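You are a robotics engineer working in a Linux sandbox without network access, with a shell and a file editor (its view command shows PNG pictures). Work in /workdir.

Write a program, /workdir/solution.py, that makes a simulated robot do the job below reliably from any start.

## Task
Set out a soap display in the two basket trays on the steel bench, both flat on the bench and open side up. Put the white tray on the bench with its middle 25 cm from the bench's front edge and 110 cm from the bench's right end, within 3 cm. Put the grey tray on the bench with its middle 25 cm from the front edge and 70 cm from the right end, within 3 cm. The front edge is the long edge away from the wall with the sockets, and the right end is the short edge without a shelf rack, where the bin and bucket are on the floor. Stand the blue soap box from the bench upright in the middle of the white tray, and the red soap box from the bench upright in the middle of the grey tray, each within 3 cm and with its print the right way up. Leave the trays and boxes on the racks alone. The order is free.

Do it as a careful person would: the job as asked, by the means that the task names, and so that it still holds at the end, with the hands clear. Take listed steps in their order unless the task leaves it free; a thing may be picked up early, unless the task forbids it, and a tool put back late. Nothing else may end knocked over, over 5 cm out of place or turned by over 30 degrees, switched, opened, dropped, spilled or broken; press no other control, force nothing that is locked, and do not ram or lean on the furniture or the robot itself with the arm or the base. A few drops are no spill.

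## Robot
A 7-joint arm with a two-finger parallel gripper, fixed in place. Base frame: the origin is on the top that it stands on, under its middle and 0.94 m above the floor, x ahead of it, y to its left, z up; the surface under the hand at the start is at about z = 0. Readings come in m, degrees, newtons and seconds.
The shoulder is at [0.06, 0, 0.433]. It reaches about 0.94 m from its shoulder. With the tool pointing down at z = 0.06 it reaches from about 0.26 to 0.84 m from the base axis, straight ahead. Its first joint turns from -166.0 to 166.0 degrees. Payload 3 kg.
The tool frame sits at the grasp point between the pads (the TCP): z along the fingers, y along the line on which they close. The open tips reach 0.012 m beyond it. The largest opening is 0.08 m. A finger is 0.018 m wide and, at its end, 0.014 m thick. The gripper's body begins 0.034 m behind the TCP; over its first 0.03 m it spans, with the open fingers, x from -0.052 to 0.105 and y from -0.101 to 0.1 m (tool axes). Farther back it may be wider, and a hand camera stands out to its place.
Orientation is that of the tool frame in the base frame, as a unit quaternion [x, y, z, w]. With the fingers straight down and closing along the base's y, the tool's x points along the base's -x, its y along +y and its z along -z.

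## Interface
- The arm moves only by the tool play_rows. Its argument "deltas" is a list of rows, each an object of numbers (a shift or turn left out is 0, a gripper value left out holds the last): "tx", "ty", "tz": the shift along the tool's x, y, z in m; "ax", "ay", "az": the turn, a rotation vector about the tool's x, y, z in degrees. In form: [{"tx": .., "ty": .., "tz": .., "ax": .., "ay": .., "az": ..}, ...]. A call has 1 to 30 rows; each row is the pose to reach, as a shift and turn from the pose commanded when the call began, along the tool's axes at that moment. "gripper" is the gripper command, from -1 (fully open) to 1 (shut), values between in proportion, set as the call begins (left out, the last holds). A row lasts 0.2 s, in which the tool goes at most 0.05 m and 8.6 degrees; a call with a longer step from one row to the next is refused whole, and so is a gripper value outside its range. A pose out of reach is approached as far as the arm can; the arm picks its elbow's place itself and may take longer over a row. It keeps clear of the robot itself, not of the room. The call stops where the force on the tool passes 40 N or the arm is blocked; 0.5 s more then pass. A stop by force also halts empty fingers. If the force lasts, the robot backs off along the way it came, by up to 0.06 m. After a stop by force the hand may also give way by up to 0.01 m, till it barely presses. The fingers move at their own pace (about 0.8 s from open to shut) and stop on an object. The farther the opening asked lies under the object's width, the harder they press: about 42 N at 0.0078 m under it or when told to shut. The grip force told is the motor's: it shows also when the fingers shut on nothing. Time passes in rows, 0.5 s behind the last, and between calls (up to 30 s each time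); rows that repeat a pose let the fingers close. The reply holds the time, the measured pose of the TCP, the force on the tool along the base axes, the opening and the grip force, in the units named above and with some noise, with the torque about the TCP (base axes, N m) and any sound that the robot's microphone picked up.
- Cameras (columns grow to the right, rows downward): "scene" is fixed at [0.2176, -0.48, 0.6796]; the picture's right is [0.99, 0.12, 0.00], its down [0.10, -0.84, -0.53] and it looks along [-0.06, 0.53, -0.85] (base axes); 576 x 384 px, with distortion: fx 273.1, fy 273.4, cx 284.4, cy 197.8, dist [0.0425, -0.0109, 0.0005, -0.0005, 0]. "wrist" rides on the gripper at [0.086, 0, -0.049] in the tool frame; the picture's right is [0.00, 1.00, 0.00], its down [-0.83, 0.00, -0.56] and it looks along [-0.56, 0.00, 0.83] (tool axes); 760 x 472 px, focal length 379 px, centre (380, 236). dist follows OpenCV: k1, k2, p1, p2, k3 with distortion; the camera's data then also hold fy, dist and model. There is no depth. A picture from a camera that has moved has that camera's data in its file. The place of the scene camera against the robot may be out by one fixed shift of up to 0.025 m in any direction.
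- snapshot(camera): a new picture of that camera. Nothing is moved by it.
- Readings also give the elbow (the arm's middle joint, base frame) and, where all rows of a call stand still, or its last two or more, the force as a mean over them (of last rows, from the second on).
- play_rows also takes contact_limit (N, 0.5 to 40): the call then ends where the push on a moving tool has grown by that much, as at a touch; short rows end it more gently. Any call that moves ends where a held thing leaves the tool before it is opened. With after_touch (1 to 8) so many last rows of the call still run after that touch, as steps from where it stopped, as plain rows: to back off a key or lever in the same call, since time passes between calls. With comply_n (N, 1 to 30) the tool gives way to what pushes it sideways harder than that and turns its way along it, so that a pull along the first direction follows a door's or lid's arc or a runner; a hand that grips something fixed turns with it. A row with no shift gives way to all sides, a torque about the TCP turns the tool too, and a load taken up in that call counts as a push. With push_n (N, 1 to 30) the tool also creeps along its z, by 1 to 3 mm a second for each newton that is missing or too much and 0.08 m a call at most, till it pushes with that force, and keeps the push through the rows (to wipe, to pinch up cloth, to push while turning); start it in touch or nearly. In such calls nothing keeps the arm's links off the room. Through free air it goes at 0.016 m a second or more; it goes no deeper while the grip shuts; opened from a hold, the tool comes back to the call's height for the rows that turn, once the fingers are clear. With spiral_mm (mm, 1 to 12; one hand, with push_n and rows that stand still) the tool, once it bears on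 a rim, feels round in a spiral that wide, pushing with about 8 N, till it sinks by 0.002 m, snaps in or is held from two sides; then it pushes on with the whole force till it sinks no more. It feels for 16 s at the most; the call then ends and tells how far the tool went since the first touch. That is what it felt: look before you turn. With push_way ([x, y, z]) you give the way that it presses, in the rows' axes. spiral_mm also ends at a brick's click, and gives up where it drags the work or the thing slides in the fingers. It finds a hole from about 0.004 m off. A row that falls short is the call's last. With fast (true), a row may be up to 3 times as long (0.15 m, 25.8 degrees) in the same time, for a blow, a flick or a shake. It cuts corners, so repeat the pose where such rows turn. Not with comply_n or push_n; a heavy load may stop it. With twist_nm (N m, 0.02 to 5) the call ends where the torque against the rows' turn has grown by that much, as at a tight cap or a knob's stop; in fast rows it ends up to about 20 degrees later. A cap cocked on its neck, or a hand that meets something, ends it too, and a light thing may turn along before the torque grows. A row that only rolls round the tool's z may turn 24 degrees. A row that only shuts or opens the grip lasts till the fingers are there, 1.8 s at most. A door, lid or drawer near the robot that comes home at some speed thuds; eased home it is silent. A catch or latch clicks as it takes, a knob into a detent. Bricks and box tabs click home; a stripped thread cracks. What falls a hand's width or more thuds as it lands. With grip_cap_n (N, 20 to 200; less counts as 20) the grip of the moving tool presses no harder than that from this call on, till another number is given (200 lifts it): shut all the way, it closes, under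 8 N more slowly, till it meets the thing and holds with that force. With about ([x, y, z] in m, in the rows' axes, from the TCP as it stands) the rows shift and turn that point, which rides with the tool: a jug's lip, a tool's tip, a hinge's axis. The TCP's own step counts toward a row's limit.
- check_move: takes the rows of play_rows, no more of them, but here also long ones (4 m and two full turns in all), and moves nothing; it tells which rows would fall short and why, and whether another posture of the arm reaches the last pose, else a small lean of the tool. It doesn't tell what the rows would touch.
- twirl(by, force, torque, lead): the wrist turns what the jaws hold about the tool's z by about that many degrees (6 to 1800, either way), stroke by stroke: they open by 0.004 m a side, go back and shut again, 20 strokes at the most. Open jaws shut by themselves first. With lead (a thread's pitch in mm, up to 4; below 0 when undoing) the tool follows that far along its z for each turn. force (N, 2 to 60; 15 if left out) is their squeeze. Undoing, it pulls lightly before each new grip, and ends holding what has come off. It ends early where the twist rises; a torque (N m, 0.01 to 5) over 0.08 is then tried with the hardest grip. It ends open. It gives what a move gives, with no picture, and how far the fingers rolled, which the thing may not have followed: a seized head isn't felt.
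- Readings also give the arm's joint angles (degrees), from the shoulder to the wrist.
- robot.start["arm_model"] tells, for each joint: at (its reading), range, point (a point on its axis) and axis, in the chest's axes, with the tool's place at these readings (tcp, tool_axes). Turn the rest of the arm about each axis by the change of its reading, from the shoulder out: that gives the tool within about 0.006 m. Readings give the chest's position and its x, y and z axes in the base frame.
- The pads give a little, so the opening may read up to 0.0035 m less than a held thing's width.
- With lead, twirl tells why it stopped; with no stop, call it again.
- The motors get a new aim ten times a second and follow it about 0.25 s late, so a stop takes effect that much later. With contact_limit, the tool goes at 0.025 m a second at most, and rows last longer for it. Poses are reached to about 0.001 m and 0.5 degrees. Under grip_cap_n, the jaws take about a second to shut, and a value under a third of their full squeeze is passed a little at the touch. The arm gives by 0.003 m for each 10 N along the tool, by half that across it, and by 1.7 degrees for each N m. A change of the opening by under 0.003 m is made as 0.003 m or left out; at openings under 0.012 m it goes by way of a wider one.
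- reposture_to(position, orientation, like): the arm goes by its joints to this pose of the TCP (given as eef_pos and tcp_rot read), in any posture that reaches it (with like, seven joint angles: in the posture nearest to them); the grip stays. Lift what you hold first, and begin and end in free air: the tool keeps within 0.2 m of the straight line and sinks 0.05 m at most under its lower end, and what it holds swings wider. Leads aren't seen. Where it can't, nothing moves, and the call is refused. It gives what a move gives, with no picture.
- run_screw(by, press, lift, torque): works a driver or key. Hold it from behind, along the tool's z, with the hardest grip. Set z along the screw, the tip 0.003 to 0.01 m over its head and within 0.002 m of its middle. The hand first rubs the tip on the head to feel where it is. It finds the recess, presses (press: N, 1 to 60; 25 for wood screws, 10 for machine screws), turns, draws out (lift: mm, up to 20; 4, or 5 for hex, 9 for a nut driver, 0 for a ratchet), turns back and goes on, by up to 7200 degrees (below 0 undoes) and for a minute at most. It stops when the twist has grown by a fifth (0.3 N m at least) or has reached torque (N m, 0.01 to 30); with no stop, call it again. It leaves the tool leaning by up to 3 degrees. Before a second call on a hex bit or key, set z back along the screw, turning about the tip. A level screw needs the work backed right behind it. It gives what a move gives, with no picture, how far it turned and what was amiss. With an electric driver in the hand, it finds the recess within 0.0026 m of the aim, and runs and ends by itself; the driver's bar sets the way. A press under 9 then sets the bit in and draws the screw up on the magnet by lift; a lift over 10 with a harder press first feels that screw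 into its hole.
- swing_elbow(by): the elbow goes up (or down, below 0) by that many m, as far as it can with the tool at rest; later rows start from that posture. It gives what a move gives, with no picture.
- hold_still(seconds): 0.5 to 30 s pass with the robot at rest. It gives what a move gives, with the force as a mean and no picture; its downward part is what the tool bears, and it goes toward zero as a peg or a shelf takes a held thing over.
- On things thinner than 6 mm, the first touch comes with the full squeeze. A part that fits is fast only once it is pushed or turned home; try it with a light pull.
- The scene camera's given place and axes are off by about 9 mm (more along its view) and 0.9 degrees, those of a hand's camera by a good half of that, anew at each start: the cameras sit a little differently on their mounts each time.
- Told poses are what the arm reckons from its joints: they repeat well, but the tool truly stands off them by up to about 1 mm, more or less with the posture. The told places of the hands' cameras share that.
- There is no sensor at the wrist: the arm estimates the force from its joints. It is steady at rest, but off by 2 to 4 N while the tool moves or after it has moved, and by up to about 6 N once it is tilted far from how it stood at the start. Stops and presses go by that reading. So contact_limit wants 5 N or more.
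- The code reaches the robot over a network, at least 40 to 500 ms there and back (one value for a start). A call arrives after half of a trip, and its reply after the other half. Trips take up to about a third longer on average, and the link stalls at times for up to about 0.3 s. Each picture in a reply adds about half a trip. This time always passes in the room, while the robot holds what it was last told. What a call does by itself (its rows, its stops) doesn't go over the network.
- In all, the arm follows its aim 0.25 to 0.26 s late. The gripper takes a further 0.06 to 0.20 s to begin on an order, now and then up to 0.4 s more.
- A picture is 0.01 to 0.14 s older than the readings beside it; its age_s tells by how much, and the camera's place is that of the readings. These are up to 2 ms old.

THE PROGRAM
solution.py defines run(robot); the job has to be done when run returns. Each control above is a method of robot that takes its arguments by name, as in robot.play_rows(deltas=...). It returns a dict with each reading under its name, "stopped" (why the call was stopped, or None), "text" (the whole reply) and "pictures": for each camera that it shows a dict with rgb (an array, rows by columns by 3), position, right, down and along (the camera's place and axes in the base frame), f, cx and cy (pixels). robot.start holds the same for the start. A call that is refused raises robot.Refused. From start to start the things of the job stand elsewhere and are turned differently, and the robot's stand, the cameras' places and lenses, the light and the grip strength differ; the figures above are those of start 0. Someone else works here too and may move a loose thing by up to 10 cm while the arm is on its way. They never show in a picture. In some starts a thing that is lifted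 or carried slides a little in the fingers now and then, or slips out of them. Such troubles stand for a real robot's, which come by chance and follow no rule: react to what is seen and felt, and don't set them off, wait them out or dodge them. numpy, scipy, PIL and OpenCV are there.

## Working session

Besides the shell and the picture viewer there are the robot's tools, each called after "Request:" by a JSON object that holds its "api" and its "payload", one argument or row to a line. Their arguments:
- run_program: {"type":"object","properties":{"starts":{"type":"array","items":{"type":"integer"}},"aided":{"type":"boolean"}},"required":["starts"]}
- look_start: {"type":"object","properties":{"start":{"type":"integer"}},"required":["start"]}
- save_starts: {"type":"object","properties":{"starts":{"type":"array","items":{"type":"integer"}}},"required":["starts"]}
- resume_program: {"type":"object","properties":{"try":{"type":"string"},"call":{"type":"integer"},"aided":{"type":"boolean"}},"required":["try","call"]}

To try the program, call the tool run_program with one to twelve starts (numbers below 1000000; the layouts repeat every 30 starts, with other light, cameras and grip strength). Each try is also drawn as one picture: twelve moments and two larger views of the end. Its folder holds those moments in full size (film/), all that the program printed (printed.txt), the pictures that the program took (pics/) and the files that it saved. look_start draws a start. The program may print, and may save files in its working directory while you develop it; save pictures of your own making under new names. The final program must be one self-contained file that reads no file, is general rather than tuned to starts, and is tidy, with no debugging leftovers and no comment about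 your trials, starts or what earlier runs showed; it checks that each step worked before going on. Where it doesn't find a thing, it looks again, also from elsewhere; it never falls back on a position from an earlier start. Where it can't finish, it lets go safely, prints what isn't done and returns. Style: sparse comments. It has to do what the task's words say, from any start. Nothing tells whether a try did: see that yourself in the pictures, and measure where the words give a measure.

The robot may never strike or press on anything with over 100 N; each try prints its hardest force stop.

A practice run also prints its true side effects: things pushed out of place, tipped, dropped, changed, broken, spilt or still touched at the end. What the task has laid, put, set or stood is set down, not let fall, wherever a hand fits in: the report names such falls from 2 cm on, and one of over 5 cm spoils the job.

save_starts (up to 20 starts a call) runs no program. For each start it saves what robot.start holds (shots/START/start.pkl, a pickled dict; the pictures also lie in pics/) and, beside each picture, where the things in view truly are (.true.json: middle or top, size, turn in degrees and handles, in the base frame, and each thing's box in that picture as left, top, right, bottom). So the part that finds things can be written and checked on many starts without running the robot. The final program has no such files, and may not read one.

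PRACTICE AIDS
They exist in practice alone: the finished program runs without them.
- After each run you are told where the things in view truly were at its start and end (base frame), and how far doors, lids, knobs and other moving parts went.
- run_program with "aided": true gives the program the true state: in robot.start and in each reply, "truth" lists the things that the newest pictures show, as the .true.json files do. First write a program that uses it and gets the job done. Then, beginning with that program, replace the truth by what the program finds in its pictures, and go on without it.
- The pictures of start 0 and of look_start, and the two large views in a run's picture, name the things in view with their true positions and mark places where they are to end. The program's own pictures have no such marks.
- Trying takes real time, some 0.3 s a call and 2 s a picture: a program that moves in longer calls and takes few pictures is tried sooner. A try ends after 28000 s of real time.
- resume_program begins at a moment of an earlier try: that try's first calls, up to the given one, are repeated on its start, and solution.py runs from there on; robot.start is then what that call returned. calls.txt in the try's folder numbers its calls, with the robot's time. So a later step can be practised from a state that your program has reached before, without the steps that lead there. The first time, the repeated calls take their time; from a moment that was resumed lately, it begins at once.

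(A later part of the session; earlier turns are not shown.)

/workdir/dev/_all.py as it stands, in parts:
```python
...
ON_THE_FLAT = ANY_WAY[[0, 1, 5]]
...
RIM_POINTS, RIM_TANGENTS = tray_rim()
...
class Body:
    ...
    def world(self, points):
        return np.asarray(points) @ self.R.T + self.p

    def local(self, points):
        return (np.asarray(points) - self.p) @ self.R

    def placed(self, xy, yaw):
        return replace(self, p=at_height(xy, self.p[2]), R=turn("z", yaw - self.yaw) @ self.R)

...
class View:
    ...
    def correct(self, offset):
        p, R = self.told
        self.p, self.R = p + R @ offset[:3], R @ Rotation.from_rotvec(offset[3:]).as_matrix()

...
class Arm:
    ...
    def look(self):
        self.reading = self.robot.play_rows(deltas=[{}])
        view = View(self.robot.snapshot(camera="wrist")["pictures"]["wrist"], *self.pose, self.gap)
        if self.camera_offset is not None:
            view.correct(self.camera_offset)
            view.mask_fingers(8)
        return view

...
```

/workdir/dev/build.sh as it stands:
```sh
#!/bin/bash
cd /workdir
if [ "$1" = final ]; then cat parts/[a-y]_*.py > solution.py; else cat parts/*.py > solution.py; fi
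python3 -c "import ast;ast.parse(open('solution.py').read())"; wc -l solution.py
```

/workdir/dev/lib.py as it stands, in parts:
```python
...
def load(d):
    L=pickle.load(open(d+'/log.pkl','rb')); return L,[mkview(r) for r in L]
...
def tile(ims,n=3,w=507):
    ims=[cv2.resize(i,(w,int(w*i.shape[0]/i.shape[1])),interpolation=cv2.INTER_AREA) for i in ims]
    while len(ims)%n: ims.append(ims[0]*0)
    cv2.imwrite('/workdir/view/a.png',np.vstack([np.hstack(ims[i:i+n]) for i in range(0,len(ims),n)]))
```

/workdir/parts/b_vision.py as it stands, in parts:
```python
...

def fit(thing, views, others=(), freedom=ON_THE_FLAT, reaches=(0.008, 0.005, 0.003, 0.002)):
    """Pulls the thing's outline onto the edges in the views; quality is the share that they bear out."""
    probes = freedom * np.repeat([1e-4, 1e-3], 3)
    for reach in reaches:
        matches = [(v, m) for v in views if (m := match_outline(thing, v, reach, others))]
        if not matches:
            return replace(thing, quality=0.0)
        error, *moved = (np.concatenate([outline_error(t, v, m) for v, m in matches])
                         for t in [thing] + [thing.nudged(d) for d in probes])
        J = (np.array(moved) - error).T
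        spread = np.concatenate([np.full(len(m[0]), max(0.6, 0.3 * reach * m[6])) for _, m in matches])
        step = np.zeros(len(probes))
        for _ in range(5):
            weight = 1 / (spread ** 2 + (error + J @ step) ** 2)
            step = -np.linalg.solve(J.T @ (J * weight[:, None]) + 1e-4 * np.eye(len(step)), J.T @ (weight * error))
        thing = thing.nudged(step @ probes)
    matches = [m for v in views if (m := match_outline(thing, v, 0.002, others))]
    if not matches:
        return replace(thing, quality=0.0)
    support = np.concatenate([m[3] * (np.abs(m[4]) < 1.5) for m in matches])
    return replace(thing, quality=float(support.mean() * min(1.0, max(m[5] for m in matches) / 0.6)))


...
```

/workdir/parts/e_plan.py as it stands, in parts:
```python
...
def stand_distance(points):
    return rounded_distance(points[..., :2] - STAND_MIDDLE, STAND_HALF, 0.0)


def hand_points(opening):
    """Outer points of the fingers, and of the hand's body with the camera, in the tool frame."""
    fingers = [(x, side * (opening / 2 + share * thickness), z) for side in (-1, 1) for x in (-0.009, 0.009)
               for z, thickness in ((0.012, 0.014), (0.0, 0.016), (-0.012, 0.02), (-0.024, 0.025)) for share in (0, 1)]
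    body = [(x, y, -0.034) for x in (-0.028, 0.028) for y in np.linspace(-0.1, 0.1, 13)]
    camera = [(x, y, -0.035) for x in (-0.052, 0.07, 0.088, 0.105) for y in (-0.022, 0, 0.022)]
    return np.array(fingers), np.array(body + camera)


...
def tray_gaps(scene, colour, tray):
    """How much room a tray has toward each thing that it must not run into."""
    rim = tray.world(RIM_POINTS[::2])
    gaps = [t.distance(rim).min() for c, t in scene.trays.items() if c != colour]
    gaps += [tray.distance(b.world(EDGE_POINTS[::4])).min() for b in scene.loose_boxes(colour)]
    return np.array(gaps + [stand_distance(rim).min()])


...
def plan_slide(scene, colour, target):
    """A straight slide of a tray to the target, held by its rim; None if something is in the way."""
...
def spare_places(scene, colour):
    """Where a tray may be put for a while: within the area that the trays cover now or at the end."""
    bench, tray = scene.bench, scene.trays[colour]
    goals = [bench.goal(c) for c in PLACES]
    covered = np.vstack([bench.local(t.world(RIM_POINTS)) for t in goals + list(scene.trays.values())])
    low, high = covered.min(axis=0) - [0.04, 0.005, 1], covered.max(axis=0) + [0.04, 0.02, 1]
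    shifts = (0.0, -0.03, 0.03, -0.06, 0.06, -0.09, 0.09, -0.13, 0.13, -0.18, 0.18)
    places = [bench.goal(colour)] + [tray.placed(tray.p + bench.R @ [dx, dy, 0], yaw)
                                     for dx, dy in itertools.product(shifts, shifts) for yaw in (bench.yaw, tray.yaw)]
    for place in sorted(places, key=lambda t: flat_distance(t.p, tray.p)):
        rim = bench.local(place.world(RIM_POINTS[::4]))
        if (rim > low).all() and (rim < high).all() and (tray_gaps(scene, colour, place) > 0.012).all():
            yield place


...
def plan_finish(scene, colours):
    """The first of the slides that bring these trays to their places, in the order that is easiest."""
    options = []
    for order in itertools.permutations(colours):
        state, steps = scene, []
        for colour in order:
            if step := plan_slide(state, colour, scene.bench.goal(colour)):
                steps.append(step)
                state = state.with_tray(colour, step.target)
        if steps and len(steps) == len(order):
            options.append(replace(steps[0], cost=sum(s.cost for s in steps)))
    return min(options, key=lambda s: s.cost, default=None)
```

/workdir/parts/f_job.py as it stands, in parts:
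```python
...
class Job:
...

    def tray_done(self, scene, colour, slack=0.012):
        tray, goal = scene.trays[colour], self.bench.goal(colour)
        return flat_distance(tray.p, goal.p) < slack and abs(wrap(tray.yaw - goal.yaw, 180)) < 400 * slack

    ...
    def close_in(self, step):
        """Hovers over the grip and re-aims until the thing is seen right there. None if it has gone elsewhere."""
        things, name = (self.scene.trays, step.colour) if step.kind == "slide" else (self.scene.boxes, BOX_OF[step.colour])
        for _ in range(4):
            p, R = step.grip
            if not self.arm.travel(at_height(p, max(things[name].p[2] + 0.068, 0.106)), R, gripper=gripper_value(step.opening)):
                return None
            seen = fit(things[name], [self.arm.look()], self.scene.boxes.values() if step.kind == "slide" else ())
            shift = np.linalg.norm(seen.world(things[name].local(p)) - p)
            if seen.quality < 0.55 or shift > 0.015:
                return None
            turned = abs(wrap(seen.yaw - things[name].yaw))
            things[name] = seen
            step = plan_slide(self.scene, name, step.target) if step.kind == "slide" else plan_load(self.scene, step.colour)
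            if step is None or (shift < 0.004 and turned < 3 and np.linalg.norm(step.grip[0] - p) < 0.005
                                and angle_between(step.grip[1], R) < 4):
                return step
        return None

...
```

View /workdir/runs/009_start20/pics/000_scene.png

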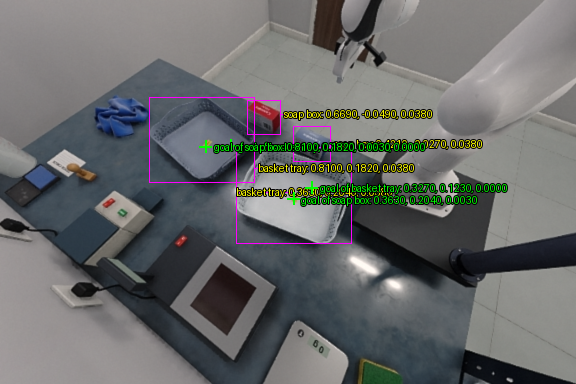

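```bash
cd /workdir && python3 - <<'E'
import re
def sub(f,a,b,n=1):
    s=open(f).read(); assert s.count(a)>=1,(f,a); open(f,'w').write(s.replace(a,b) if n==0 else s.replace(a,b,n))
sub('parts/b_vision.py','''def fit(thing, views, others=(), freedom=ON_THE_FLAT, reaches=(0.008, 0.005, 0.003, 0.002)):
    """Pulls the thing's outline onto the edges in the views; quality is the share that they bear out."""''',
'''def fit(thing, views, others=(), freedom=ON_THE_FLAT, reaches=(0.008, 0.005, 0.003, 0.002), in_view=0.6):
    """Pulls the thing's outline onto the edges in the views.

    Its quality is the share of the outline that they bear out, less if no view shows `in_view` of it.
    """''')
sub('parts/b_vision.py','max(m[5] for m in matches) / 0.6)','max(m[5] for m in matches) / in_view)')
sub('parts/f_job.py','''            seen = fit(things[name], [self.arm.look()], self.scene.boxes.values() if step.kind == "slide" else ())
            shift = np.linalg.norm(seen.world(things[name].local(p)) - p)
            if seen.quality < 0.55 or shift > 0.015:''','''            if step.kind == "slide":
                seen = fit(things[name], [self.arm.look()], self.scene.boxes.values(), in_view=0.06)
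            else:
                seen = fit(things[name], [self.arm.look()])
            shift = np.linalg.norm(seen.world(things[name].local(p)) - p)
            if seen.quality < 0.55 or shift > 0.01:''')
sub('parts/e_plan.py','''def hand_points(opening):''','''def aim(bench, colour):
    """A tray's place, moved off the robot's stand if it would touch that."""
    goal = bench.goal(colour)
    missing = np.clip(0.006 - stand_distance(goal.world(RIM_POINTS)).min(), 0, 0.016)
    return goal.placed(goal.p + [missing, 0, 0], goal.yaw)


def hand_points(opening):''')
sub('parts/e_plan.py','''    return np.array(gaps + [stand_distance(rim).min()])''','''    return np.array(gaps + [stand_distance(rim).min() + 0.008])''')
sub('parts/e_plan.py','places = [bench.goal(colour)] +','places = [aim(bench, colour)] +')
sub('parts/e_plan.py','plan_slide(state, colour, scene.bench.goal(colour))','plan_slide(state, colour, aim(scene.bench, colour))')
sub('parts/f_job.py','''    def tray_done(self, scene, colour, slack=0.012):
        tray, goal = scene.trays[colour], self.bench.goal(colour)
''','''    def tray_done(self, scene, colour, slack=0.01):
        tray, goal = scene.trays[colour], aim(self.bench, colour)
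''')
E
dev/build.sh; python3 dev/t8.py
```

```text
1142 solution.py
0 True Lw0 Sg(-9,0)@(-7,-13) Lg0 Sw(6,-15)@(2,-14) Sg(2,-5)@(-5,-14) 0.2
1 True Lg0 Sw(6,0)@(7,-13) Lw12 Sw(-5,-10)@(9,-14) Sg(-6,-14)@(-2,-14) 0.3
2 True Lw0 Lg6 Sw(1,-18)@(2,-14) Sg(-4,-11)@(-2,-14) 0.0
3 True Lw0 Sg(-6,0)@(-2,-14) Lg0 Sw(2,-16)@(2,-14) Sg(-1,-15)@(0,-14) 0.1
4 True Lw0 Sg(-6,0)@(-2,-14) Lg0 Sw(3,-15)@(2,-14) Sg(-2,-7)@(0,-14) 0.1
5 True Lw0 Sg(-6,0)@(-7,-13) Lg0 Sw(0,-9)@(2,-14) Sg(-2,-7)@(0,-14) 0.2
6 True Lg0 Sw(6,3)@(7,-13) Lw0 Sw(-7,-12)@(9,-14) Sg(-5,-5)@(-2,-14) 0.1
7 True Lg0 Sw(6,-13)@(7,-13) Lw0 Sw(-6,-4)@(5,-14) Sg(-6,-8)@(-2,-14) 0.2
8 True Lw0 Sg(-9,0)@(-7,-13) Lg0 Sw(3,-7)@(2,-14) Sg(2,-5)@(0,-14) 0.1
9 True Lw0 Sg(-9,0)@(-11,-12) Lg0 Sw(5,-17)@(2,-14) Sg(1,-4)@(-5,-14) 0.3
10 True Lw0 Sg(-6,-6)@(-7,-13) Lg0 Sw(8,-6)@(2,-14) Sg(2,-3)@(-5,-14) 0.2
11 True Lw0 Sg(-6,-6)@(-7,-13) Lg0 Sw(9,-17)@(2,-14) Sg(2,-7)@(0,-14) 0.2
12 True Lg0 Sw(9,-3)@(7,-13) Lw0 Sw(-8,-6)@(9,-14) Sg(-7,-10)@(-2,-14) 0.2
13 True Lw0 Sg(-9,3)@(-7,-13) Lg6 Sw(0,-14)@(2,-14) Sg(2,-12)@(0,-14) 0.2
14 True Lw0 Sg(-6,0)@(-7,-13) Lg6 Sw(8,-10)@(2,-14) Sg(1,-15)@(-5,-14) 0.3
15 True Lw0 Sg(-9,0)@(-7,-13) Lg0 Sw(6,-15)@(2,-14) Sg(3,-11)@(-5,-14) 0.2
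16 True Lw0 Sg(-3,0)@(-2,-14) Lg0 Sw(0,-16)@(2,-14) Sg(-5,-1)@(0,-14) 0.1
17 True Lg0 Sw(6,0)@(7,-13) Lw6 Sw(-7,-16)@(9,-14) Sg(-6,-15)@(-2,-14) 0.1
18 True Lw0 Sg(-6,-3)@(-7,-13) Lg0 Sg(3,-8)@(-5,-14) Sw(9,-9)@(2,-14) 0.1
19 True Lw0 Sg(-3,-3)@(-2,-14) Lg0 Sw(1,-10)@(2,-14) Sg(-5,-12)@(0,-14) 0.1
20 True Lw0 Lg0 Sw(-3,-8)@(2,-14) Sg(-8,-6)@(-2,-14) 0.0
21 True Lw0 Sg(-6,0)@(-7,-13) Lg0 Sw(2,-15)@(2,-14) Sg(-2,-4)@(0,-14) 0.2
22 True Lw0 Sg(-6,0)@(-2,-14) Lg0 Sg(4,-12)@(0,-14) Sw(6,-11)@(2,-14) 0.1
23 True Lw0 Sg(-6,-6)@(-7,-13) Lg0 Sg(3,-9)@(0,-14) Sw(5,-14)@(2,-14) 0.2
24 True Lg0 Sw(3,0)@(2,-14) Lw12 Sw(-9,-12)@(9,-14) Sg(-8,-15)@(-2,-14) 0.2
25 True Lw0 Sg(-6,-6)@(-7,-13) Lg0 Sw(9,-4)@(2,-14) Sg(3,-8)@(0,-14) 0.2
26 True Lw0 Sg(-9,0)@(-7,-13) Lg0 Sw(7,-14)@(2,-14) Sg(3,-11)@(-5,-14) 0.2
27 True Lw0 Sg(-9,0)@(-7,-13) Lg0 Sg(4,-8)@(0,-14) Sw(8,-14)@(2,-14) 0.2
28 True Lw0 Sg(-6,0)@(-2,-14) Lg0 Sw(-2,-7)@(2,-14) Sg(-2,-6)@(0,-14) 0.1
29 True Lw0 Lg6 Sw(0,-17)@(2,-14) Sg(-5,-10)@(-2,-14) 0.0
```

Request:
{"api": "run_program", "payload": {
  "starts": [0,1,2,4,6,20],
  "aided": true
}}

```text
start 0: the program ran to its end; ended at 229 s after 121 calls; force stops 0; side effects: none; picture: runs/010_start0/film.png
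truly, at the start (base frame, m): basket tray middle [0.37, 0.176, 0.038], turned 10.0 degrees; stocking bench top top [0.677, 0.223, 0.0], turned 0.0 degrees; basket tray middle [0.897, 0.073, 0.038], turned -10.0 degrees; soap box middle [0.516, -0.06, 0.038], turned 0.0 degrees; tray top [0.37, 0.176, 0.003], turned 10.0 degrees; soap box middle [0.707, -0.154, 0.038], turned 0.0 degrees; grey tray top [0.897, 0.073, 0.003], turned -10.0 degrees
truly, at the end (base frame, m): basket tray middle [0.421, 0.022, 0.038], turned 1.0 degrees; stocking bench top top [0.677, 0.223, 0.0], turned 0.0 degrees; basket tray middle [0.821, 0.023, 0.038], turned 0.0 degrees; soap box middle [0.42, 0.021, 0.041], turned 1.0 degrees; tray top [0.421, 0.022, 0.003], turned 1.0 degrees; soap box middle [0.82, 0.023, 0.041], turned 0.0 degrees; grey tray top [0.821, 0.023, 0.003], turned 0.0 degrees
truly, parts that move: top drawer unit drawer slides from 0 (shut) to 465 (open) mm: 0 at the start, 0 to 0 on the way, 0 at the end; price checker switch turns from 8 (shut) to -8 (open) degrees: 8 at the start, 8 to 8 on the way, 8 at the end; second drawer unit drawer slides from 0 (shut) to 465 (open) mm: 0 at the start, 0 to 0 on the way, 0 at the end
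Done: both trays are in place, each with its box upright in the middle.

start 1: the program ran to its end; ended at 249 s after 121 calls; force stops 0; side effects: none; picture: runs/010_start1/film.png
truly, at the start (base frame, m): basket tray middle [0.78, 0.468, 0.038], turned -125.0 degrees; stocking bench top top [0.669, 0.212, 0.0], turned -135.0 degrees; basket tray middle [0.479, 0.103, 0.038], turned -145.0 degrees; soap box middle [0.517, 0.648, 0.038], turned -135.0 degrees; tray top [0.78, 0.468, 0.003], turned -125.0 degrees; soap box middle [0.355, 0.393, 0.038], turned -135.0 degrees; grey tray top [0.479, 0.103, 0.003], turned -145.0 degrees; print key middle [0.702, -0.108, 0.081], slid to -0.0 (shut 0.0, open 0.003); printer switch middle [0.656, -0.154, 0.08], turned to 8.0 degrees (shut 8.0, open -8.0); price checker switch middle [0.829, 0.059, 0.06], turned to 8.0 degrees (shut 8.0, open -8.0); label printer middle [0.702, -0.15, 0.038], turned -135.0 degrees; printer lid middle [0.752, -0.2, 0.082], turned to -0.0 degrees (shut 0.0, open 100.0)
truly, at the end (base frame, m): basket tray middle [0.706, 0.529, 0.038], turned -136.0 degrees; stocking bench top top [0.669, 0.212, 0.0], turned -135.0 degrees; basket tray middle [0.42, 0.246, 0.038], turned -136.0 degrees; soap box middle [0.705, 0.527, 0.041], turned -136.0 degrees; tray top [0.706, 0.529, 0.003], turned -136.0 degrees; soap box middle [0.421, 0.248, 0.041], turned -136.0 degrees
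truly, parts that move: print key slides from 0 (shut) to 3 (open) mm: -0 at the start, -0 to -0 on the way, -0 at the end; printer switch turns from 8 (shut) to -8 (open) degrees: 8 at the start, 8 to 8 on the way, 8 at the end; price checker switch turns from 8 (shut) to -8 (open) degrees: 8 at the start, 8 to 8 on the way, 8 at the end; printer lid turns from 0 (shut) to 100 (open) degrees: -0 at the start, -0 to -0 on the way, -0 at the end; top drawer unit drawer slides from 0 (shut) to 465 (open) mm: 0 at the start, 0 to 0 on the way, 0 at the end
Done: both trays are in place, each with its box upright in the middle.

start 2: the program ran to its end; ended at 307 s after 155 calls; force stops 0; side effects: none; picture: runs/010_start2/film.png
truly, at the start (base frame, m): basket tray middle [0.366, 0.257, 0.038], turned 10.0 degrees; stocking bench top top [0.627, 0.273, 0.0], turned 0.0 degrees; basket tray middle [0.821, 0.18, 0.038], turned -10.0 degrees; soap box middle [0.477, -0.019, 0.038], turned 0.0 degrees; tray top [0.366, 0.257, 0.003], turned 10.0 degrees; soap box middle [0.658, -0.136, 0.038], turned 0.0 degrees; grey tray top [0.821, 0.18, 0.003], turned -10.0 degrees
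truly, at the end (base frame, m): basket tray middle [0.371, 0.073, 0.038], turned 0.0 degrees; stocking bench top top [0.627, 0.273, 0.0], turned 0.0 degrees; basket tray middle [0.779, 0.074, 0.038], turned -1.0 degrees; soap box middle [0.373, 0.076, 0.041], turned 0.0 degrees; tray top [0.371, 0.073, 0.003], turned 0.0 degrees; soap box middle [0.777, 0.078, 0.041], turned -2.0 degrees; grey tray top [0.779, 0.074, 0.003], turned -1.0 degrees
truly, parts that move: top drawer unit drawer slides from 0 (shut) to 465 (open) mm: 0 at the start, 0 to 0 on the way, 0 at the end; price checker switch turns from 8 (shut) to -8 (open) degrees: 8 at the start, 8 to 8 on the way, 8 at the end; second drawer unit drawer slides from 0 (shut) to 465 (open) mm: 0 at the start, 0 to 0 on the way, 0 at the end
Done: both trays are in place, each with its box upright in the middle.

start 4: the program ran to its end; ended at 225 s after 118 calls; force stops 0; side effects: none; picture: runs/010_start4/film.png
truly, at the start (base frame, m): basket tray middle [0.35, 0.22, 0.038], turned 10.0 degrees; stocking bench top top [0.627, 0.273, 0.0], turned 0.0 degrees; basket tray middle [0.859, 0.14, 0.038], turned -10.0 degrees; soap box middle [0.408, -0.053, 0.038], turned 0.0 degrees; tray top [0.35, 0.22, 0.003], turned 10.0 degrees; soap box middle [0.764, -0.124, 0.038], turned 0.0 degrees; grey tray top [0.859, 0.14, 0.003], turned -10.0 degrees; price checker middle [0.485, 0.545, 0.095], turned 0.0 degrees; price checker switch middle [0.622, 0.495, 0.06], turned to 8.0 degrees (shut 8.0, open -8.0); kitchen scale middle [0.125, 0.595, 0.009], turned 0.0 degrees
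truly, at the end (base frame, m): basket tray middle [0.371, 0.071, 0.038], turned 1.0 degrees; stocking bench top top [0.627, 0.273, 0.0], turned 0.0 degrees; basket tray middle [0.778, 0.072, 0.038], turned -1.0 degrees; soap box middle [0.372, 0.069, 0.041], turned 1.0 degrees; tray top [0.371, 0.071, 0.003], turned 1.0 degrees; soap box middle [0.777, 0.072, 0.041], turned -1.0 degrees; grey tray top [0.778, 0.072, 0.003], turned -1.0 degrees
truly, parts that move: price checker switch turns from 8 (shut) to -8 (open) degrees: 8 at the start, 8 to 8 on the way, 8 at the end; top drawer unit drawer slides from 0 (shut) to 465 (open) mm: 0 at the start, 0 to 0 on the way, 0 at the end; second drawer unit drawer slides from 0 (shut) to 465 (open) mm: 0 at the start, 0 to 0 on the way, 0 at the end; printer switch turns from 8 (shut) to -8 (open) degrees: 8 at the start, 8 to 8 on the way, 8 at the end
Done: both trays are in place, each with its box upright in the middle.

start 6: the program ran to its end; ended at 383 s after 226 calls; force stops 0; side effects: none; picture: runs/010_start6/film.png
truly, at the start (base frame, m): basket tray middle [0.725, 0.491, 0.038], turned -125.0 degrees; stocking bench top top [0.634, 0.247, 0.0], turned -135.0 degrees; basket tray middle [0.386, 0.212, 0.038], turned -145.0 degrees; soap box middle [0.457, 0.61, 0.038], turned -135.0 degrees; tray top [0.725, 0.491, 0.003], turned -125.0 degrees; soap box middle [0.257, 0.469, 0.038], turned -135.0 degrees; grey tray top [0.386, 0.212, 0.003], turned -145.0 degrees
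truly, at the end (base frame, m): basket tray middle [0.725, 0.491, 0.038], turned -125.0 degrees; stocking bench top top [0.634, 0.247, 0.0], turned -135.0 degrees; basket tray middle [0.386, 0.212, 0.038], turned -145.0 degrees; soap box middle [0.457, 0.61, 0.038], turned -135.0 degrees; tray top [0.725, 0.491, 0.003], turned -125.0 degrees; soap box middle [0.257, 0.469, 0.038], turned -135.0 degrees; grey tray top [0.386, 0.212, 0.003], turned -145.0 degrees
Not done: the white tray is not in its place; the grey tray is not in its place; the blue box has not been stood in the middle of the white tray; the red box has not been stood in the middle of the grey tray

start 20: the program ran to its end; ended at 173 s after 102 calls; force stops 0; side effects: none; picture: runs/010_start20/film.png
truly, at the start (base frame, m): basket tray middle [0.363, 0.204, 0.038], turned 10.0 degrees; stocking bench top top [0.577, 0.323, 0.0], turned 0.0 degrees; basket tray middle [0.81, 0.182, 0.038], turned -10.0 degrees; soap box middle [0.421, -0.027, 0.038], turned 0.0 degrees; tray top [0.363, 0.204, 0.003], turned 10.0 degrees; soap box middle [0.669, -0.049, 0.038], turned 0.0 degrees; grey tray top [0.81, 0.182, 0.003], turned -10.0 degrees
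truly, at the end (base frame, m): basket tray middle [0.338, 0.124, 0.038], turned 0.0 degrees; stocking bench top top [0.577, 0.323, 0.0], turned 0.0 degrees; basket tray middle [0.81, 0.182, 0.038], turned -10.0 degrees; soap box middle [0.339, 0.123, 0.041], turned -1.0 degrees; tray top [0.338, 0.124, 0.003], turned 0.0 degrees; soap box middle [0.809, 0.181, 0.041], turned -11.0 degrees
truly, parts that move: price checker switch turns from 8 (shut) to -8 (open) degrees: 8 at the start, 8 to 8 on the way, 8 at the end; kitchen scale tare button slides from 0 (shut) to 2 (open) mm: -0 at the start, -0 to -0 on the way, -0 at the end; print key slides from 0 (shut) to 3 (open) mm: -0 at the start, -0 to -0 on the way, -0 at the end; printer switch turns from 8 (shut) to -8 (open) degrees: 8 at the start, 8 to 8 on the way, 8 at the end
Stopped: could not find the red box and a tray
Not done: the display could not be checked
```

```bash
cd /workdir && cat > dev/o.sh <<'E'
#!/bin/bash
# brief trace of a run
grep -v "^look_round\| pic [0-9]* $\|{'gripper': -1} .*[0-9]   $" runs/$1/out.txt | sed 's/stopped in row [0-9]*: the force on the tool changed by as much as was ask/TOUCH/; s/ cpu [0-9.]*//; s/  */ /g; s/ up q/ q/g' | cut -c1-${2:-190}
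E
chmod +x dev/o.sh; dev/o.sh 010_start6 | head -24; echo; dev/o.sh 010_start20 | tail -22; echo;  dev/o.sh 010_start2 | grep "scene\|next_step\|close_in"
```

```text
 #1 1.6 5 [0.0536, 0.4204, 0.3501] [1.3, 0.1, -2.9] 0.0801 [('bask', (0.725, 0.491, 0.038), -125.0, 0), ('bask', (0.386, 0.212, 0.038), -145.0, 0), ('soap', (0.457, 0.61, 0.038), -135.0, 0),
 scene white [0.725 0.49 0. ] -125.2 q0.99; grey [0.388 0.21 0. ] 34.9 q0.95; blue [0.458 0.609 0.039] -135.0 q0.87; red [0.257 0.468 0.039] -135.1 q0.87
 scene white [0.725 0.49 0. ] -125.2 q0.99; grey [0.388 0.21 0. ] 34.9 q0.93; blue [0.458 0.609 0.039] -135.0 q0.87; red [0.257 0.469 0.039] -135.1 q0.88
survey None
 bench [-0.286 -0.034 0. ] -135.0 q0.65 [array([0.6682, 0.5665, 0. ]), array([0.3853, 0.2837, 0. ])] [ 0.0049 -0.0017 -0.0004 0.0011 0.0018 0.0018]
next_step load:grey cost 0.0 grip [0.257 0.469 0.048] tilt 0 to [0.388 0.21 0.04 ]
 #35 60.9 16 {'gripper': -1.0} [0.3056, 0.4646, 0.2369] [-0.9, -0.9, -3.4] 0.0801 
 #36 61.9 7 {'gripper': -1.0} [0.3035, 0.4645, 0.2334] [-0.5, 0.1, -3.1] 0.0801 
close_in None
 scene white [0.724 0.489 0. ] -125.2 q0.96; grey [0.387 0.211 0. ] 34.5 q0.91; blue [0.458 0.609 0.039] -135.1 q0.87; red [0.257 0.468 0.039] -135.1 q0.88
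next_step load:grey cost 0.0 grip [0.257 0.468 0.048] tilt 0 to [0.387 0.211 0.04 ]
 #43 74.5 16 {'gripper': -1.0} [0.3052, 0.4642, 0.2375] [0.6, -1.7, -1.0] 0.0801 
 #44 75.5 7 {'gripper': -1.0} [0.3025, 0.4638, 0.2339] [-0.1, -0.5, -2.7] 0.0801 
close_in None
 scene white [0.724 0.489 0. ] -125.2 q0.97; grey [0.387 0.211 0. ] 34.5 q0.89; blue [0.457 0.609 0.039] -135.0 q0.85; red [0.257 0.468 0.039] -135.1 q0.88
next_step load:grey cost 0.0 grip [0.257 0.468 0.048] tilt 0 to [0.387 0.211 0.04 ]
 #51 88.3 16 {'gripper': -1.0} [0.3084, 0.4654, 0.2398] [1.3, 0.0, -3.4] 0.0801 
 #52 89.2 7 {'gripper': -1.0} [0.3064, 0.4651, 0.2356] [0.7, -0.4, -3.1] 0.0801 
close_in None
 scene white [0.724 0.489 0. ] -125.2 q0.97; grey [0.387 0.211 0. ] 34.5 q0.90; blue [0.458 0.609 0.039] -135.1 q0.89; red [0.257 0.468 0.039] -135.2 q0.88
next_step load:grey cost 0.0 grip [0.257 0.468 0.048] tilt 0 to [0.387 0.211 0.04 ]
 #59 102.0 16 {'gripper': -1.0} [0.3042, 0.4636, 0.2325] [-0.3, -0.7, -1.1] 0.0801 
 #60 103.0 7 {'gripper': -1.0} [0.3021, 0.4628, 0.2277] [-0.8, -0.4, -1.7] 0.0801 
close_in None

 #53 98.2 15 {'gripper': -1.0} [0.6654, -0.0492, 0.1066] [0.4, 0.0, 2.1] 0.08 
close_in load:grey cost 0.0 grip [ 0.668 -0.05 0.048] tilt 0 to [0.808 0.18 0.04 ]
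 #56 103.4 17 {'contact_limit': 8} [0.6683, -0.0504, 0.0484] [0.3, -0.3, 0.9] 0.08 
 #57 105.2 5 {'gripper': 1.0} [0.6684, -0.0505, 0.0486] [-0.1, -0.5, 1.3] 0.0593 [('soap', (0.669, -0.05, 0.038), 0.0, 0)]
take True
 #58 110.2 22 [0.8069, 0.1802, 0.1442] [-0.2, -0.4, -2.1] 0.0593 [('soap', (0.808, 0.181, 0.133), -11.0, 0)]
carry True
 #61 113.1 6 [0.8078, 0.1795, 0.0753] [-0.6, -0.1, -1.8] 0.0593 [('soap', (0.808, 0.18, 0.064), -11.0, 0)]
 #62 116.0 14 {'contact_limit': 6} [0.8077, 0.18, 0.0516] [0.8, -0.2, -1.6] 0.0593 TOUCH [('soap', (0.808, 0.181, 0.041), -11.0, 0)]
lower True
 #63 117.8 5 {'gripper': -1.0} [0.8078, 0.18, 0.0516] [0.6, -0.3, 0.5] 0.08 [('soap', (0.809, 0.181, 0.041), -11.0, 0)]
 #64 119.7 6 [0.8076, 0.1796, 0.125] [0.9, 0.1, 0.1] 0.08 
 scene white [0.363 0.203 0. ] 10.0 q0.90; grey [0.808 0.18 0. ] 169.7 q0.92; blue [0.364 0.203 0.039] 9.3 q1.00; red [0.808 0.179 0.039] 168.8 q0.89
next_step slide:white cost 2.6 grip [0.387 0.064 0.054] tilt 0 to [0.337 0.121 0. ]
 #71 134.3 14 {'gripper': 0.0} [0.3853, 0.0655, 0.1057] [0.3, 0.8, 1.0] 0.04 
close_in slide:white cost 1.3 grip [0.387 0.064 0.054] tilt 0 to [0.337 0.121 0. ]
 #74 139.2 16 {'contact_limit': 8} [0.387, 0.0635, 0.0543] [-1.1, 0.1, 0.4] 0.04 
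 #75 141.3 5 {'gripper': 1.0} [0.3866, 0.0639, 0.0543] [0.0, -0.9, 0.3] 0.007 [('bask', (0.363, 0.205, 0.038), 10.0, 0), ('soap', (0.364, 0.204, 0.041), 10.0, 0)]
take True
 #76 146.0 13 {'contact_limit': 20} [0.3369, -0.0189, 0.0543] [0.7, 0.7, 0.7] 0.007 [('bask', (0.338, 0.124, 0.038), 0.0, 0), ('soap', (0.339, 0.123, 0.041), -1.0, 0)]
 #77 148.0 5 {'gripper': 0.0} [0.3368, -0.0201, 0.0546] [0.3, 0.8, 1.3] 0.04 
 #78 149.9 6 [0.3367, -0.0199, 0.1252] [1.3, -0.2, -1.0] 0.04 

 scene white [0.368 0.256 0. ] 10.0 q0.67; grey [0.819 0.184 0. ] 170.0 q0.85; blue [ 0.477 -0.018 0.039] 0.1 q0.87; red [ 0.657 -0.134 0.039] 0.2 q0.79
 scene white [0.368 0.256 0. ] 10.0 q0.64; grey [0.819 0.184 0. ] 170.1 q0.87; blue [ 0.477 -0.018 0.039] 0.1 q0.88; red [ 0.658 -0.135 0.039] 0.2 q0.80
next_step load:white cost 0.0 grip [ 0.477 -0.018 0.048] tilt 0 to [0.368 0.256 0.04 ]
close_in None
 scene white [0.368 0.259 0. ] 10.1 q0.68; grey [0.82 0.184 0. ] 170.1 q0.91; blue [ 0.529 -0.049 0.039] -0.0 q0.89; red [ 0.658 -0.134 0.039] -0.0 q0.85
next_step load:white cost 0.0 grip [ 0.529 -0.049 0.048] tilt 0 to [0.368 0.259 0.04 ]
close_in load:white cost 0.0 grip [ 0.529 -0.049 0.048] tilt 0 to [0.368 0.259 0.04 ]
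 scene white [0.368 0.259 0. ] 10.1 q0.65; grey [0.82 0.184 0. ] 170.1 q0.92; blue [ 0.53 -0.048 0.039] -0.4 q0.88; red [ 0.658 -0.134 0.039] -0.1 q0.85
next_step load:white cost 0.0 grip [ 0.53 -0.048 0.048] tilt 0 to [0.368 0.259 0.04 ]
close_in load:white cost 0.0 grip [ 0.529 -0.048 0.048] tilt 0 to [0.368 0.259 0.04 ]
 scene white [0.368 0.259 0. ] 10.0 q0.66; grey [0.82 0.184 0. ] 170.1 q0.91; blue [ 0.531 -0.046 0.039] -1.1 q0.86; red [ 0.658 -0.135 0.039] -0.1 q0.80
next_step load:white cost 0.0 grip [ 0.531 -0.046 0.048] tilt 0 to [0.368 0.259 0.04 ]
close_in load:white cost 0.0 grip [ 0.531 -0.046 0.048] tilt 0 to [0.368 0.259 0.04 ]
 scene white [0.367 0.26 0. ] 10.4 q0.76; grey [0.82 0.184 0. ] 170.0 q0.92; blue [0.508 0.005 0.039] -1.4 q0.85; red [ 0.658 -0.135 0.039] 0.2 q0.80
next_step load:white cost 0.0 grip [0.508 0.005 0.049] tilt 0 to [0.367 0.26 0.04 ]
close_in load:white cost 0.0 grip [0.508 0.005 0.049] tilt 0 to [0.367 0.26 0.04 ]
 scene white [0.368 0.259 0. ] 9.9 q0.65; grey [0.82 0.184 0. ] 170.1 q0.93; blue [0.367 0.261 0.039] 10.0 q0.91; red [ 0.658 -0.135 0.039] 0.3 q0.81
next_step load:grey cost 0.8 grip [ 0.658 -0.135 0.052] tilt 6 to [0.82 0.184 0.04 ]
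close_in load:grey cost 0.8 grip [ 0.658 -0.135 0.052] tilt 6 to [0.82 0.184 0.04 ]
 scene white [0.368 0.259 0. ] 10.1 q0.66; grey [0.82 0.184 0. ] 170.1 q0.92; blue [0.367 0.261 0.039] 10.1 q0.91; red [0.821 0.184 0.039] 169.8 q0.87
next_step slide:white cost 2.9 grip [0.392 0.12 0.054] tilt 0 to [0.374 0.072 0. ]
close_in slide:white cost 1.6 grip [0.392 0.118 0.054] tilt 0 to [0.374 0.072 0. ]
 scene white [0.373 0.075 0. ] 0.1 q0.67; grey [0.82 0.184 0. ] 170.1 q0.92; blue [0.373 0.077 0.039] 0.2 q0.99; red [0.821 0.184 0.039] 169.8 q0.86
next_step slide:grey cost 1.4 grip [0.796 0.045 0.054] tilt 0 to [0.774 0.073 0. ]
close_in slide:grey cost 1.4 grip [0.795 0.045 0.054] tilt 0 to [0.774 0.073 0. ]
 scene white [0.373 0.073 0. ] 0.2 q0.64; grey [0.777 0.076 0. ] -1.2 q0.96; blue [0.373 0.077 0.039] 0.2 q0.99; red [0.778 0.078 0.039] -2.4 q0.88
```

```bash
cd /workdir && dev/o.sh 010_start2 250| sed -n 6,52p | grep -v "scene\|next_step"; sed -n 30,36p runs/010_start6/calls.txt | cut -c1-300; python3 - <<'E'
exec(open('dev/lib.py').read())
L,V=load('runs/010_start6')
for r in L[-30:-26]+L[5:12]: print(r['tag'],[ (k,v) for k,v in r['reading'].items() if 'joint' in k or 'elbow' in k], r['reading']['eef_pos'])
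L,V=load('runs/010_start20')
ims=[]
for r,v in list(zip(L,V))[-6:]:
    v.correct(r['offset']); ims.append(v.rgb[:,:,::-1]); print(r['reading']['eef_pos'],[ (k,v) for k,v in r['reading'].items() if 'joint' in k])
tile(ims)
E
```

```text
 #35 66.6 15 {'gripper': -1.0} [0.4759, -0.0181, 0.107] [1.1, -0.3, 1.4] 0.0799 [('soap', (0.529, -0.05, 0.038), 0.0, 0)]
close_in None
 #44 82.0 14 {'gripper': -1.0} [0.5278, -0.0495, 0.1075] [1.3, 1.6, 0.5] 0.0799 
close_in load:white cost 0.0 grip [ 0.529 -0.049 0.048] tilt 0 to [0.368 0.259 0.04 ]
 #47 87.2 17 {'contact_limit': 8} [0.5287, -0.0484, 0.0488] [1.9, 1.9, 0.6] 0.0799 
 #48 89.2 5 {'gripper': 1.0} [0.5288, -0.0482, 0.049] [2.0, 2.4, 1.3] 0.059 [('soap', (0.529, -0.049, 0.038), 0.0, 0)]
take True
 #49 91.1 26 [0.5285, -0.0489, 0.1178] [1.2, -0.5, -2.7] 0.0 stopped in row 6: the held thing left the tool; the commanded pose is [('soap', (0.529, -0.048, 0.038), 0.0, 0)]
carry False
 #50 93.5 5 {'gripper': -1.0} [0.5285, -0.0488, 0.1179] [2.2, 1.7, -1.1] 0.0799 
 #51 95.0 4 [0.5279, -0.0492, 0.1478] [0.4, 0.2, -1.3] 0.0799 
 #58 109.1 14 {'gripper': -1.0} [0.5297, -0.047, 0.1066] [0.0, -0.7, 0.2] 0.0799 
close_in load:white cost 0.0 grip [ 0.529 -0.048 0.048] tilt 0 to [0.368 0.259 0.04 ]
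 #61 114.2 17 {'contact_limit': 8} [0.5297, -0.0474, 0.0482] [2.2, 0.7, 1.5] 0.0799 
 #62 116.3 5 {'gripper': 1.0} [0.5297, -0.0474, 0.0485] [1.5, 0.8, -0.2] 0.0594 [('soap', (0.529, -0.048, 0.038), -1.0, 0)]
take True
 #63 118.3 26 [0.5271, -0.0445, 0.1438] [1.8, 0.4, -2.0] 0.0 stopped in row 8: the held thing left the tool; the commanded pose is [('soap', (0.531, -0.047, 0.038), -1.0, 0)]
carry False
 #64 120.6 5 {'gripper': -1.0} [0.5273, -0.0446, 0.1436] [1.1, 0.5, -1.4] 0.0799 
 #65 122.1 4 [0.5273, -0.0449, 0.1737] [1.2, 0.1, -1.5] 0.0799 
 #72 136.3 14 {'gripper': -1.0} [0.5291, -0.0465, 0.1081] [1.1, 1.4, -1.0] 0.0799 
close_in load:white cost 0.0 grip [ 0.531 -0.046 0.048] tilt 0 to [0.368 0.259 0.04 ]
 #75 141.5 17 {'contact_limit': 8} [0.5317, -0.0454, 0.048] [0.9, 0.1, 1.3] 0.0799 
 #76 143.6 5 {'gripper': 1.0} [0.532, -0.0454, 0.0482] [2.7, 1.3, 4.6] 0.059 [('soap', (0.531, -0.046, 0.038), -1.0, 0)]
take True
 #77 146.5 26 [0.4909, 0.0282, 0.1438] [0.9, -0.4, 0.8] 0.0 thud stopped in row 12: the held thing left the tool; the commanded pose is [('soap', (0.508, 0.004, 0.038), -1.0, 0)]
carry False
 #78 149.0 5 {'gripper': -1.0} [0.491, 0.0283, 0.1439] [1.0, 0.0, 0.4] 0.0796 
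 #79 150.5 4 [0.4909, 0.0282, 0.1738] [1.4, 0.5, 0.5] 0.0796 
 #92 174.8 16 {'gripper': -1.0} [0.5074, 0.0046, 0.1067] [-0.4, 0.7, -0.7] 0.0796 
close_in load:white cost 0.0 grip [0.508 0.005 0.049] tilt 0 to [0.367 0.26 0.04 ]
 #95 180.0 17 {'contact_limit': 8} [0.5092, 0.0051, 0.049] [1.4, 2.7, 0.1] 0.0796 
 #96 182.1 5 {'gripper': 1.0} [0.5089, 0.0051, 0.0492] [-0.6, 1.9, 0.3] 0.059 [('soap', (0.508, 0.005, 0.038), -1.0, 0)]
take True
 #97 187.4 23 [0.3668, 0.2594, 0.1438] [1.4, 0.8, -2.0] 0.059 [('soap', (0.366, 0.259, 0.133), 10.0, 0)]
carry True
 #100 190.3 6 [0.3675, 0.26, 0.0756] [0.6, -0.4, -3.0] 0.059 [('soap', (0.367, 0.26, 0.064), 10.0, 0)]
 #101 193.0 14 {'contact_limit': 6} [0.3674, 0.2603, 0.0523] [0.7, 0.5, -4.2] 0.059 TOUCH [('soap', (0.367, 0.26, 0.041), 10.0, 0)]
30 45.4 s play_rows
31 45.4 s snapshot
32 47.8 s play_rows
33 48.6 s play_rows
34 48.6 s snapshot
35 60.9 s play_rows
36 61.9 s play_rows
look_round/overviews/view_of/look_from [('joint angles', [127.6, -80.2, -48.7, 131.1, -45.7, 117.2, 55.6]), ('elbow', [0.2929, -0.202, 0.5401]), ("joints allow a turn about the tool's z of", [130.0, -280.0])] [0.3312, 0.2042, 0.5198]
look_round/overviews/view_of/look_from [('joint angles', [157.4, -68.6, -69.4, 94.4, -67.5, 105.3, 38.2]), ('elbow', [0.3518, -0.0378, 0.5752]), ("joints allow a turn about the tool's z of", [110.0, -250.0])] [0.5142, 0.3916, 0.5188]
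look_round/overviews/view_of/look_from [('joint angles', [126.7, -78.7, -49.2, 130.8, -44.7, 116.1, 55.0]), ('elbow', [0.2889, -0.2031, 0.548]), ("joints allow a turn about the tool's z of", [130.0, -280.0])] [0.3317, 0.2058, 0.5196]
look_round/overviews/view_of/look_from [('joint angles', [157.1, -67.0, -70.2, 94.3, -66.3, 104.4, 37.5]), ('elbow', [0.3478, -0.0369, 0.582]), ("joints allow a turn about the tool's z of", [110.0, -250.0])] [0.5132, 0.393, 0.5205]
survey/survey_end/look_from [('joint angles', [23.9, -38.8, -42.7, 126.9, -13.0, 84.6, 86.7]), ('elbow', [-0.0551, -0.112, 0.7173]), ("joints allow a turn about the tool's z of", [40.0, -340.0])] [0.4165, -0.1811, 0.55]
survey/survey_end/look_from [('joint angles', [34.7, -44.7, -57.8, 125.1, -19.7, 102.6, 43.6]), ('elbow', [-0.0571, -0.1662, 0.688]), ("joints allow a turn about the tool's z of", [90.0, -290.0])] [0.3474, -0.2178, 0.5005]
survey/view_of/look_from [('joint angles', [156.3, -31.4, -95.0, 93.4, -43.6, 95.4, -49.1]), ('elbow', [0.25, 0.007, 0.6989]), ("joints allow a turn about the tool's z of", [170.0, -170.0])] [0.5216, 0.3595, 0.5173]
survey/view_of/look_from [('joint angles', [144.5, -29.9, -95.7, 96.0, -13.9, 82.4, 87.4]), ('elbow', [0.2419, -0.029, 0.7031]), ("joints allow a turn about the tool's z of", [40.0, -320.0])] [0.5219, 0.3583, 0.52]
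survey/overviews/view_of/look_from [('joint angles', [107.7, -59.4, -47.0, 133.6, -33.5, 101.0, 39.5]), ('elbow', [0.1922, -0.2131, 0.6421]), ("joints allow a turn about the tool's z of", [130.0, -280.0])] [0.3303, 0.2065, 0.5196]
survey/overviews/view_of/look_from [('joint angles', [149.4, -40.5, -85.4, 97.1, -41.8, 85.0, 26.6]), ('elbow', [0.2739, -0.0309, 0.6772]), ("joints allow a turn about the tool's z of", [110.0, -250.0])] [0.513, 0.3932, 0.521]
look_round/overviews/view_of/look_from [('joint angles', [127.3, -80.3, -48.7, 131.2, -45.3, 116.9, 55.8]), ('elbow', [0.292, -0.203, 0.5402]), ("joints allow a turn about the tool's z of", [130.0, -280.0])] [0.3303, 0.2037, 0.5191]
[0.3372, -0.0198, 0.1552] [('joint angles', [-37.2, 4.3, 21.8, 173.8, -37.1, 2.6, 21.8]), ("joints allow a turn about the tool's z of", [90.0, -20.0])]
[0.3372, -0.0197, 0.1561] [('joint angles', [-38.5, 3.9, 23.6, 174.1, -34.8, 2.7, 20.1]), ("joints allow a turn about the tool's z of", [90.0, 0.0])]
[0.3373, -0.0197, 0.1561] [('joint angles', [-38.5, 3.9, 23.6, 174.1, -34.8, 2.7, 20.1]), ("joints allow a turn about the tool's z of", [90.0, 0.0])]
[0.3373, -0.0197, 0.1561] [('joint angles', [-38.5, 3.9, 23.6, 174.1, -34.8, 2.7, 20.1]), ("joints allow a turn about the tool's z of", [90.0, 0.0])]
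[0.3373, -0.0197, 0.1561] [('joint angles', [-38.5, 3.9, 23.6, 174.1, -34.8, 2.7, 20.1]), ("joints allow a turn about the tool's z of", [90.0, 0.0])]
[0.3373, -0.0197, 0.1561] [('joint angles', [-38.5, 3.9, 23.7, 174.1, -34.8, 2.7, 20.1]), ("joints allow a turn about the tool's z of", [90.0, 0.0])]
```

View /workdir/view/a.png

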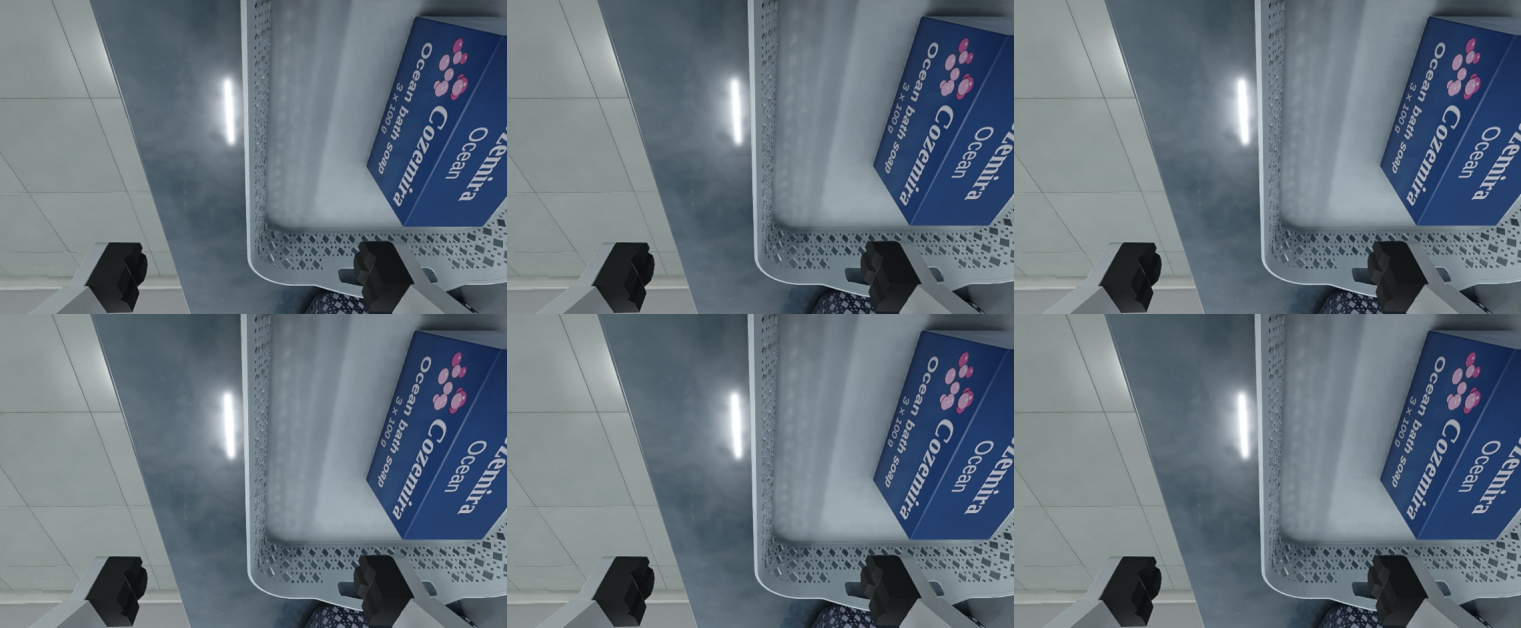

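```bash
cd /workdir && python3 - <<'E'
import pickle,numpy as np
s=pickle.load(open('shots/0/start.pkl','rb'))
print({k:v for k,v in s.items() if k not in('pictures','text','arm_model','truth')})
print(s['arm_model'])
exec(open('dev/lib.py').read())
for d in ('010_start2','010_start0','010_start1','010_start4'):
    L,V=load('runs/'+d)
    print(d,[(r['reading']['gripper_force']) for r in L if 'lower' in r['tag']])
E
grep -n "in_reach" parts/*.py
```

```text
{'stopped': None, 'clock': 0.0, 'eef_pos': [0.5596, -0.0009, 0.2318], 'tcp_rot': [0.0, 1.0, 0.0, 0.0], 'ft_force': [0.0, 0.0, 0.0], 'torque': [0.0, 0.0, 0.0], 'finger_gap': 0.08, 'gripper_force': 0.1, 'joint angles': [-0.5, 11.5, 0.4, 137.6, -0.1, 30.9, 0.0], 'elbow': [0.2041, -0.0011, 0.7261], 'chest position': [0.0, -0.0, 0.433], 'chest axes': [[1.0, 0.0, 0.0], [0.0, 1.0, 0.0], [0.0, 0.0, 1.0]]}
{'at': [-0.51, 11.54, 0.39, 137.61, -0.14, 30.86, -0.01], 'range': [[-164.0, 164.0], [-99.0, 99.0], [-164.0, 164.0], [6.0, 174.0], [-164.0, 164.0], [-33.0, 179.0], [-209.0, 119.0]], 'point': [[0.06, 0.0, 0.0], [0.06, 0.0, 0.0], [0.1232, -0.0006, 0.3096], [0.2041, -0.0007, 0.2931], [0.4718, -0.001, 0.0058], [0.4718, -0.001, 0.0058], [0.5597, -0.001, -0.1013]], 'axis': [[0.0, 0.0, 1.0], [0.0089, 1.0, 0.0], [0.2001, -0.0018, 0.9798], [0.0023, 1.0, 0.0014], [0.5127, 0.0, -0.8586], [0.0002, 1.0, 0.0001], [-0.0003, 0.0001, -1.0]], 'slides': [False, False, False, False, False, False, False], 'tcp': [0.5597, -0.0009, -0.2013], 'tool_axes': [[-1.0, 0.0, 0.0003], [0.0, 1.0, 0.0001], [-0.0003, 0.0001, -1.0]]}
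010_start2 [23.0, 23.3]
010_start0 [42.1, 42.2]
010_start1 [30.1, 30.2]
010_start4 [34.9, 34.9]
parts/d_arm.py:12:def in_reach(p, R):
parts/e_plan.py:88:        if not (in_reach(*grip) and in_reach(*release)) or clearance(target.world(EDGE_POINTS) + 0.01 * UP, (), others) < 0.008:
parts/e_plan.py:135:        if (in_reach(*poses[0]) and in_reach(*poses[-1])
```

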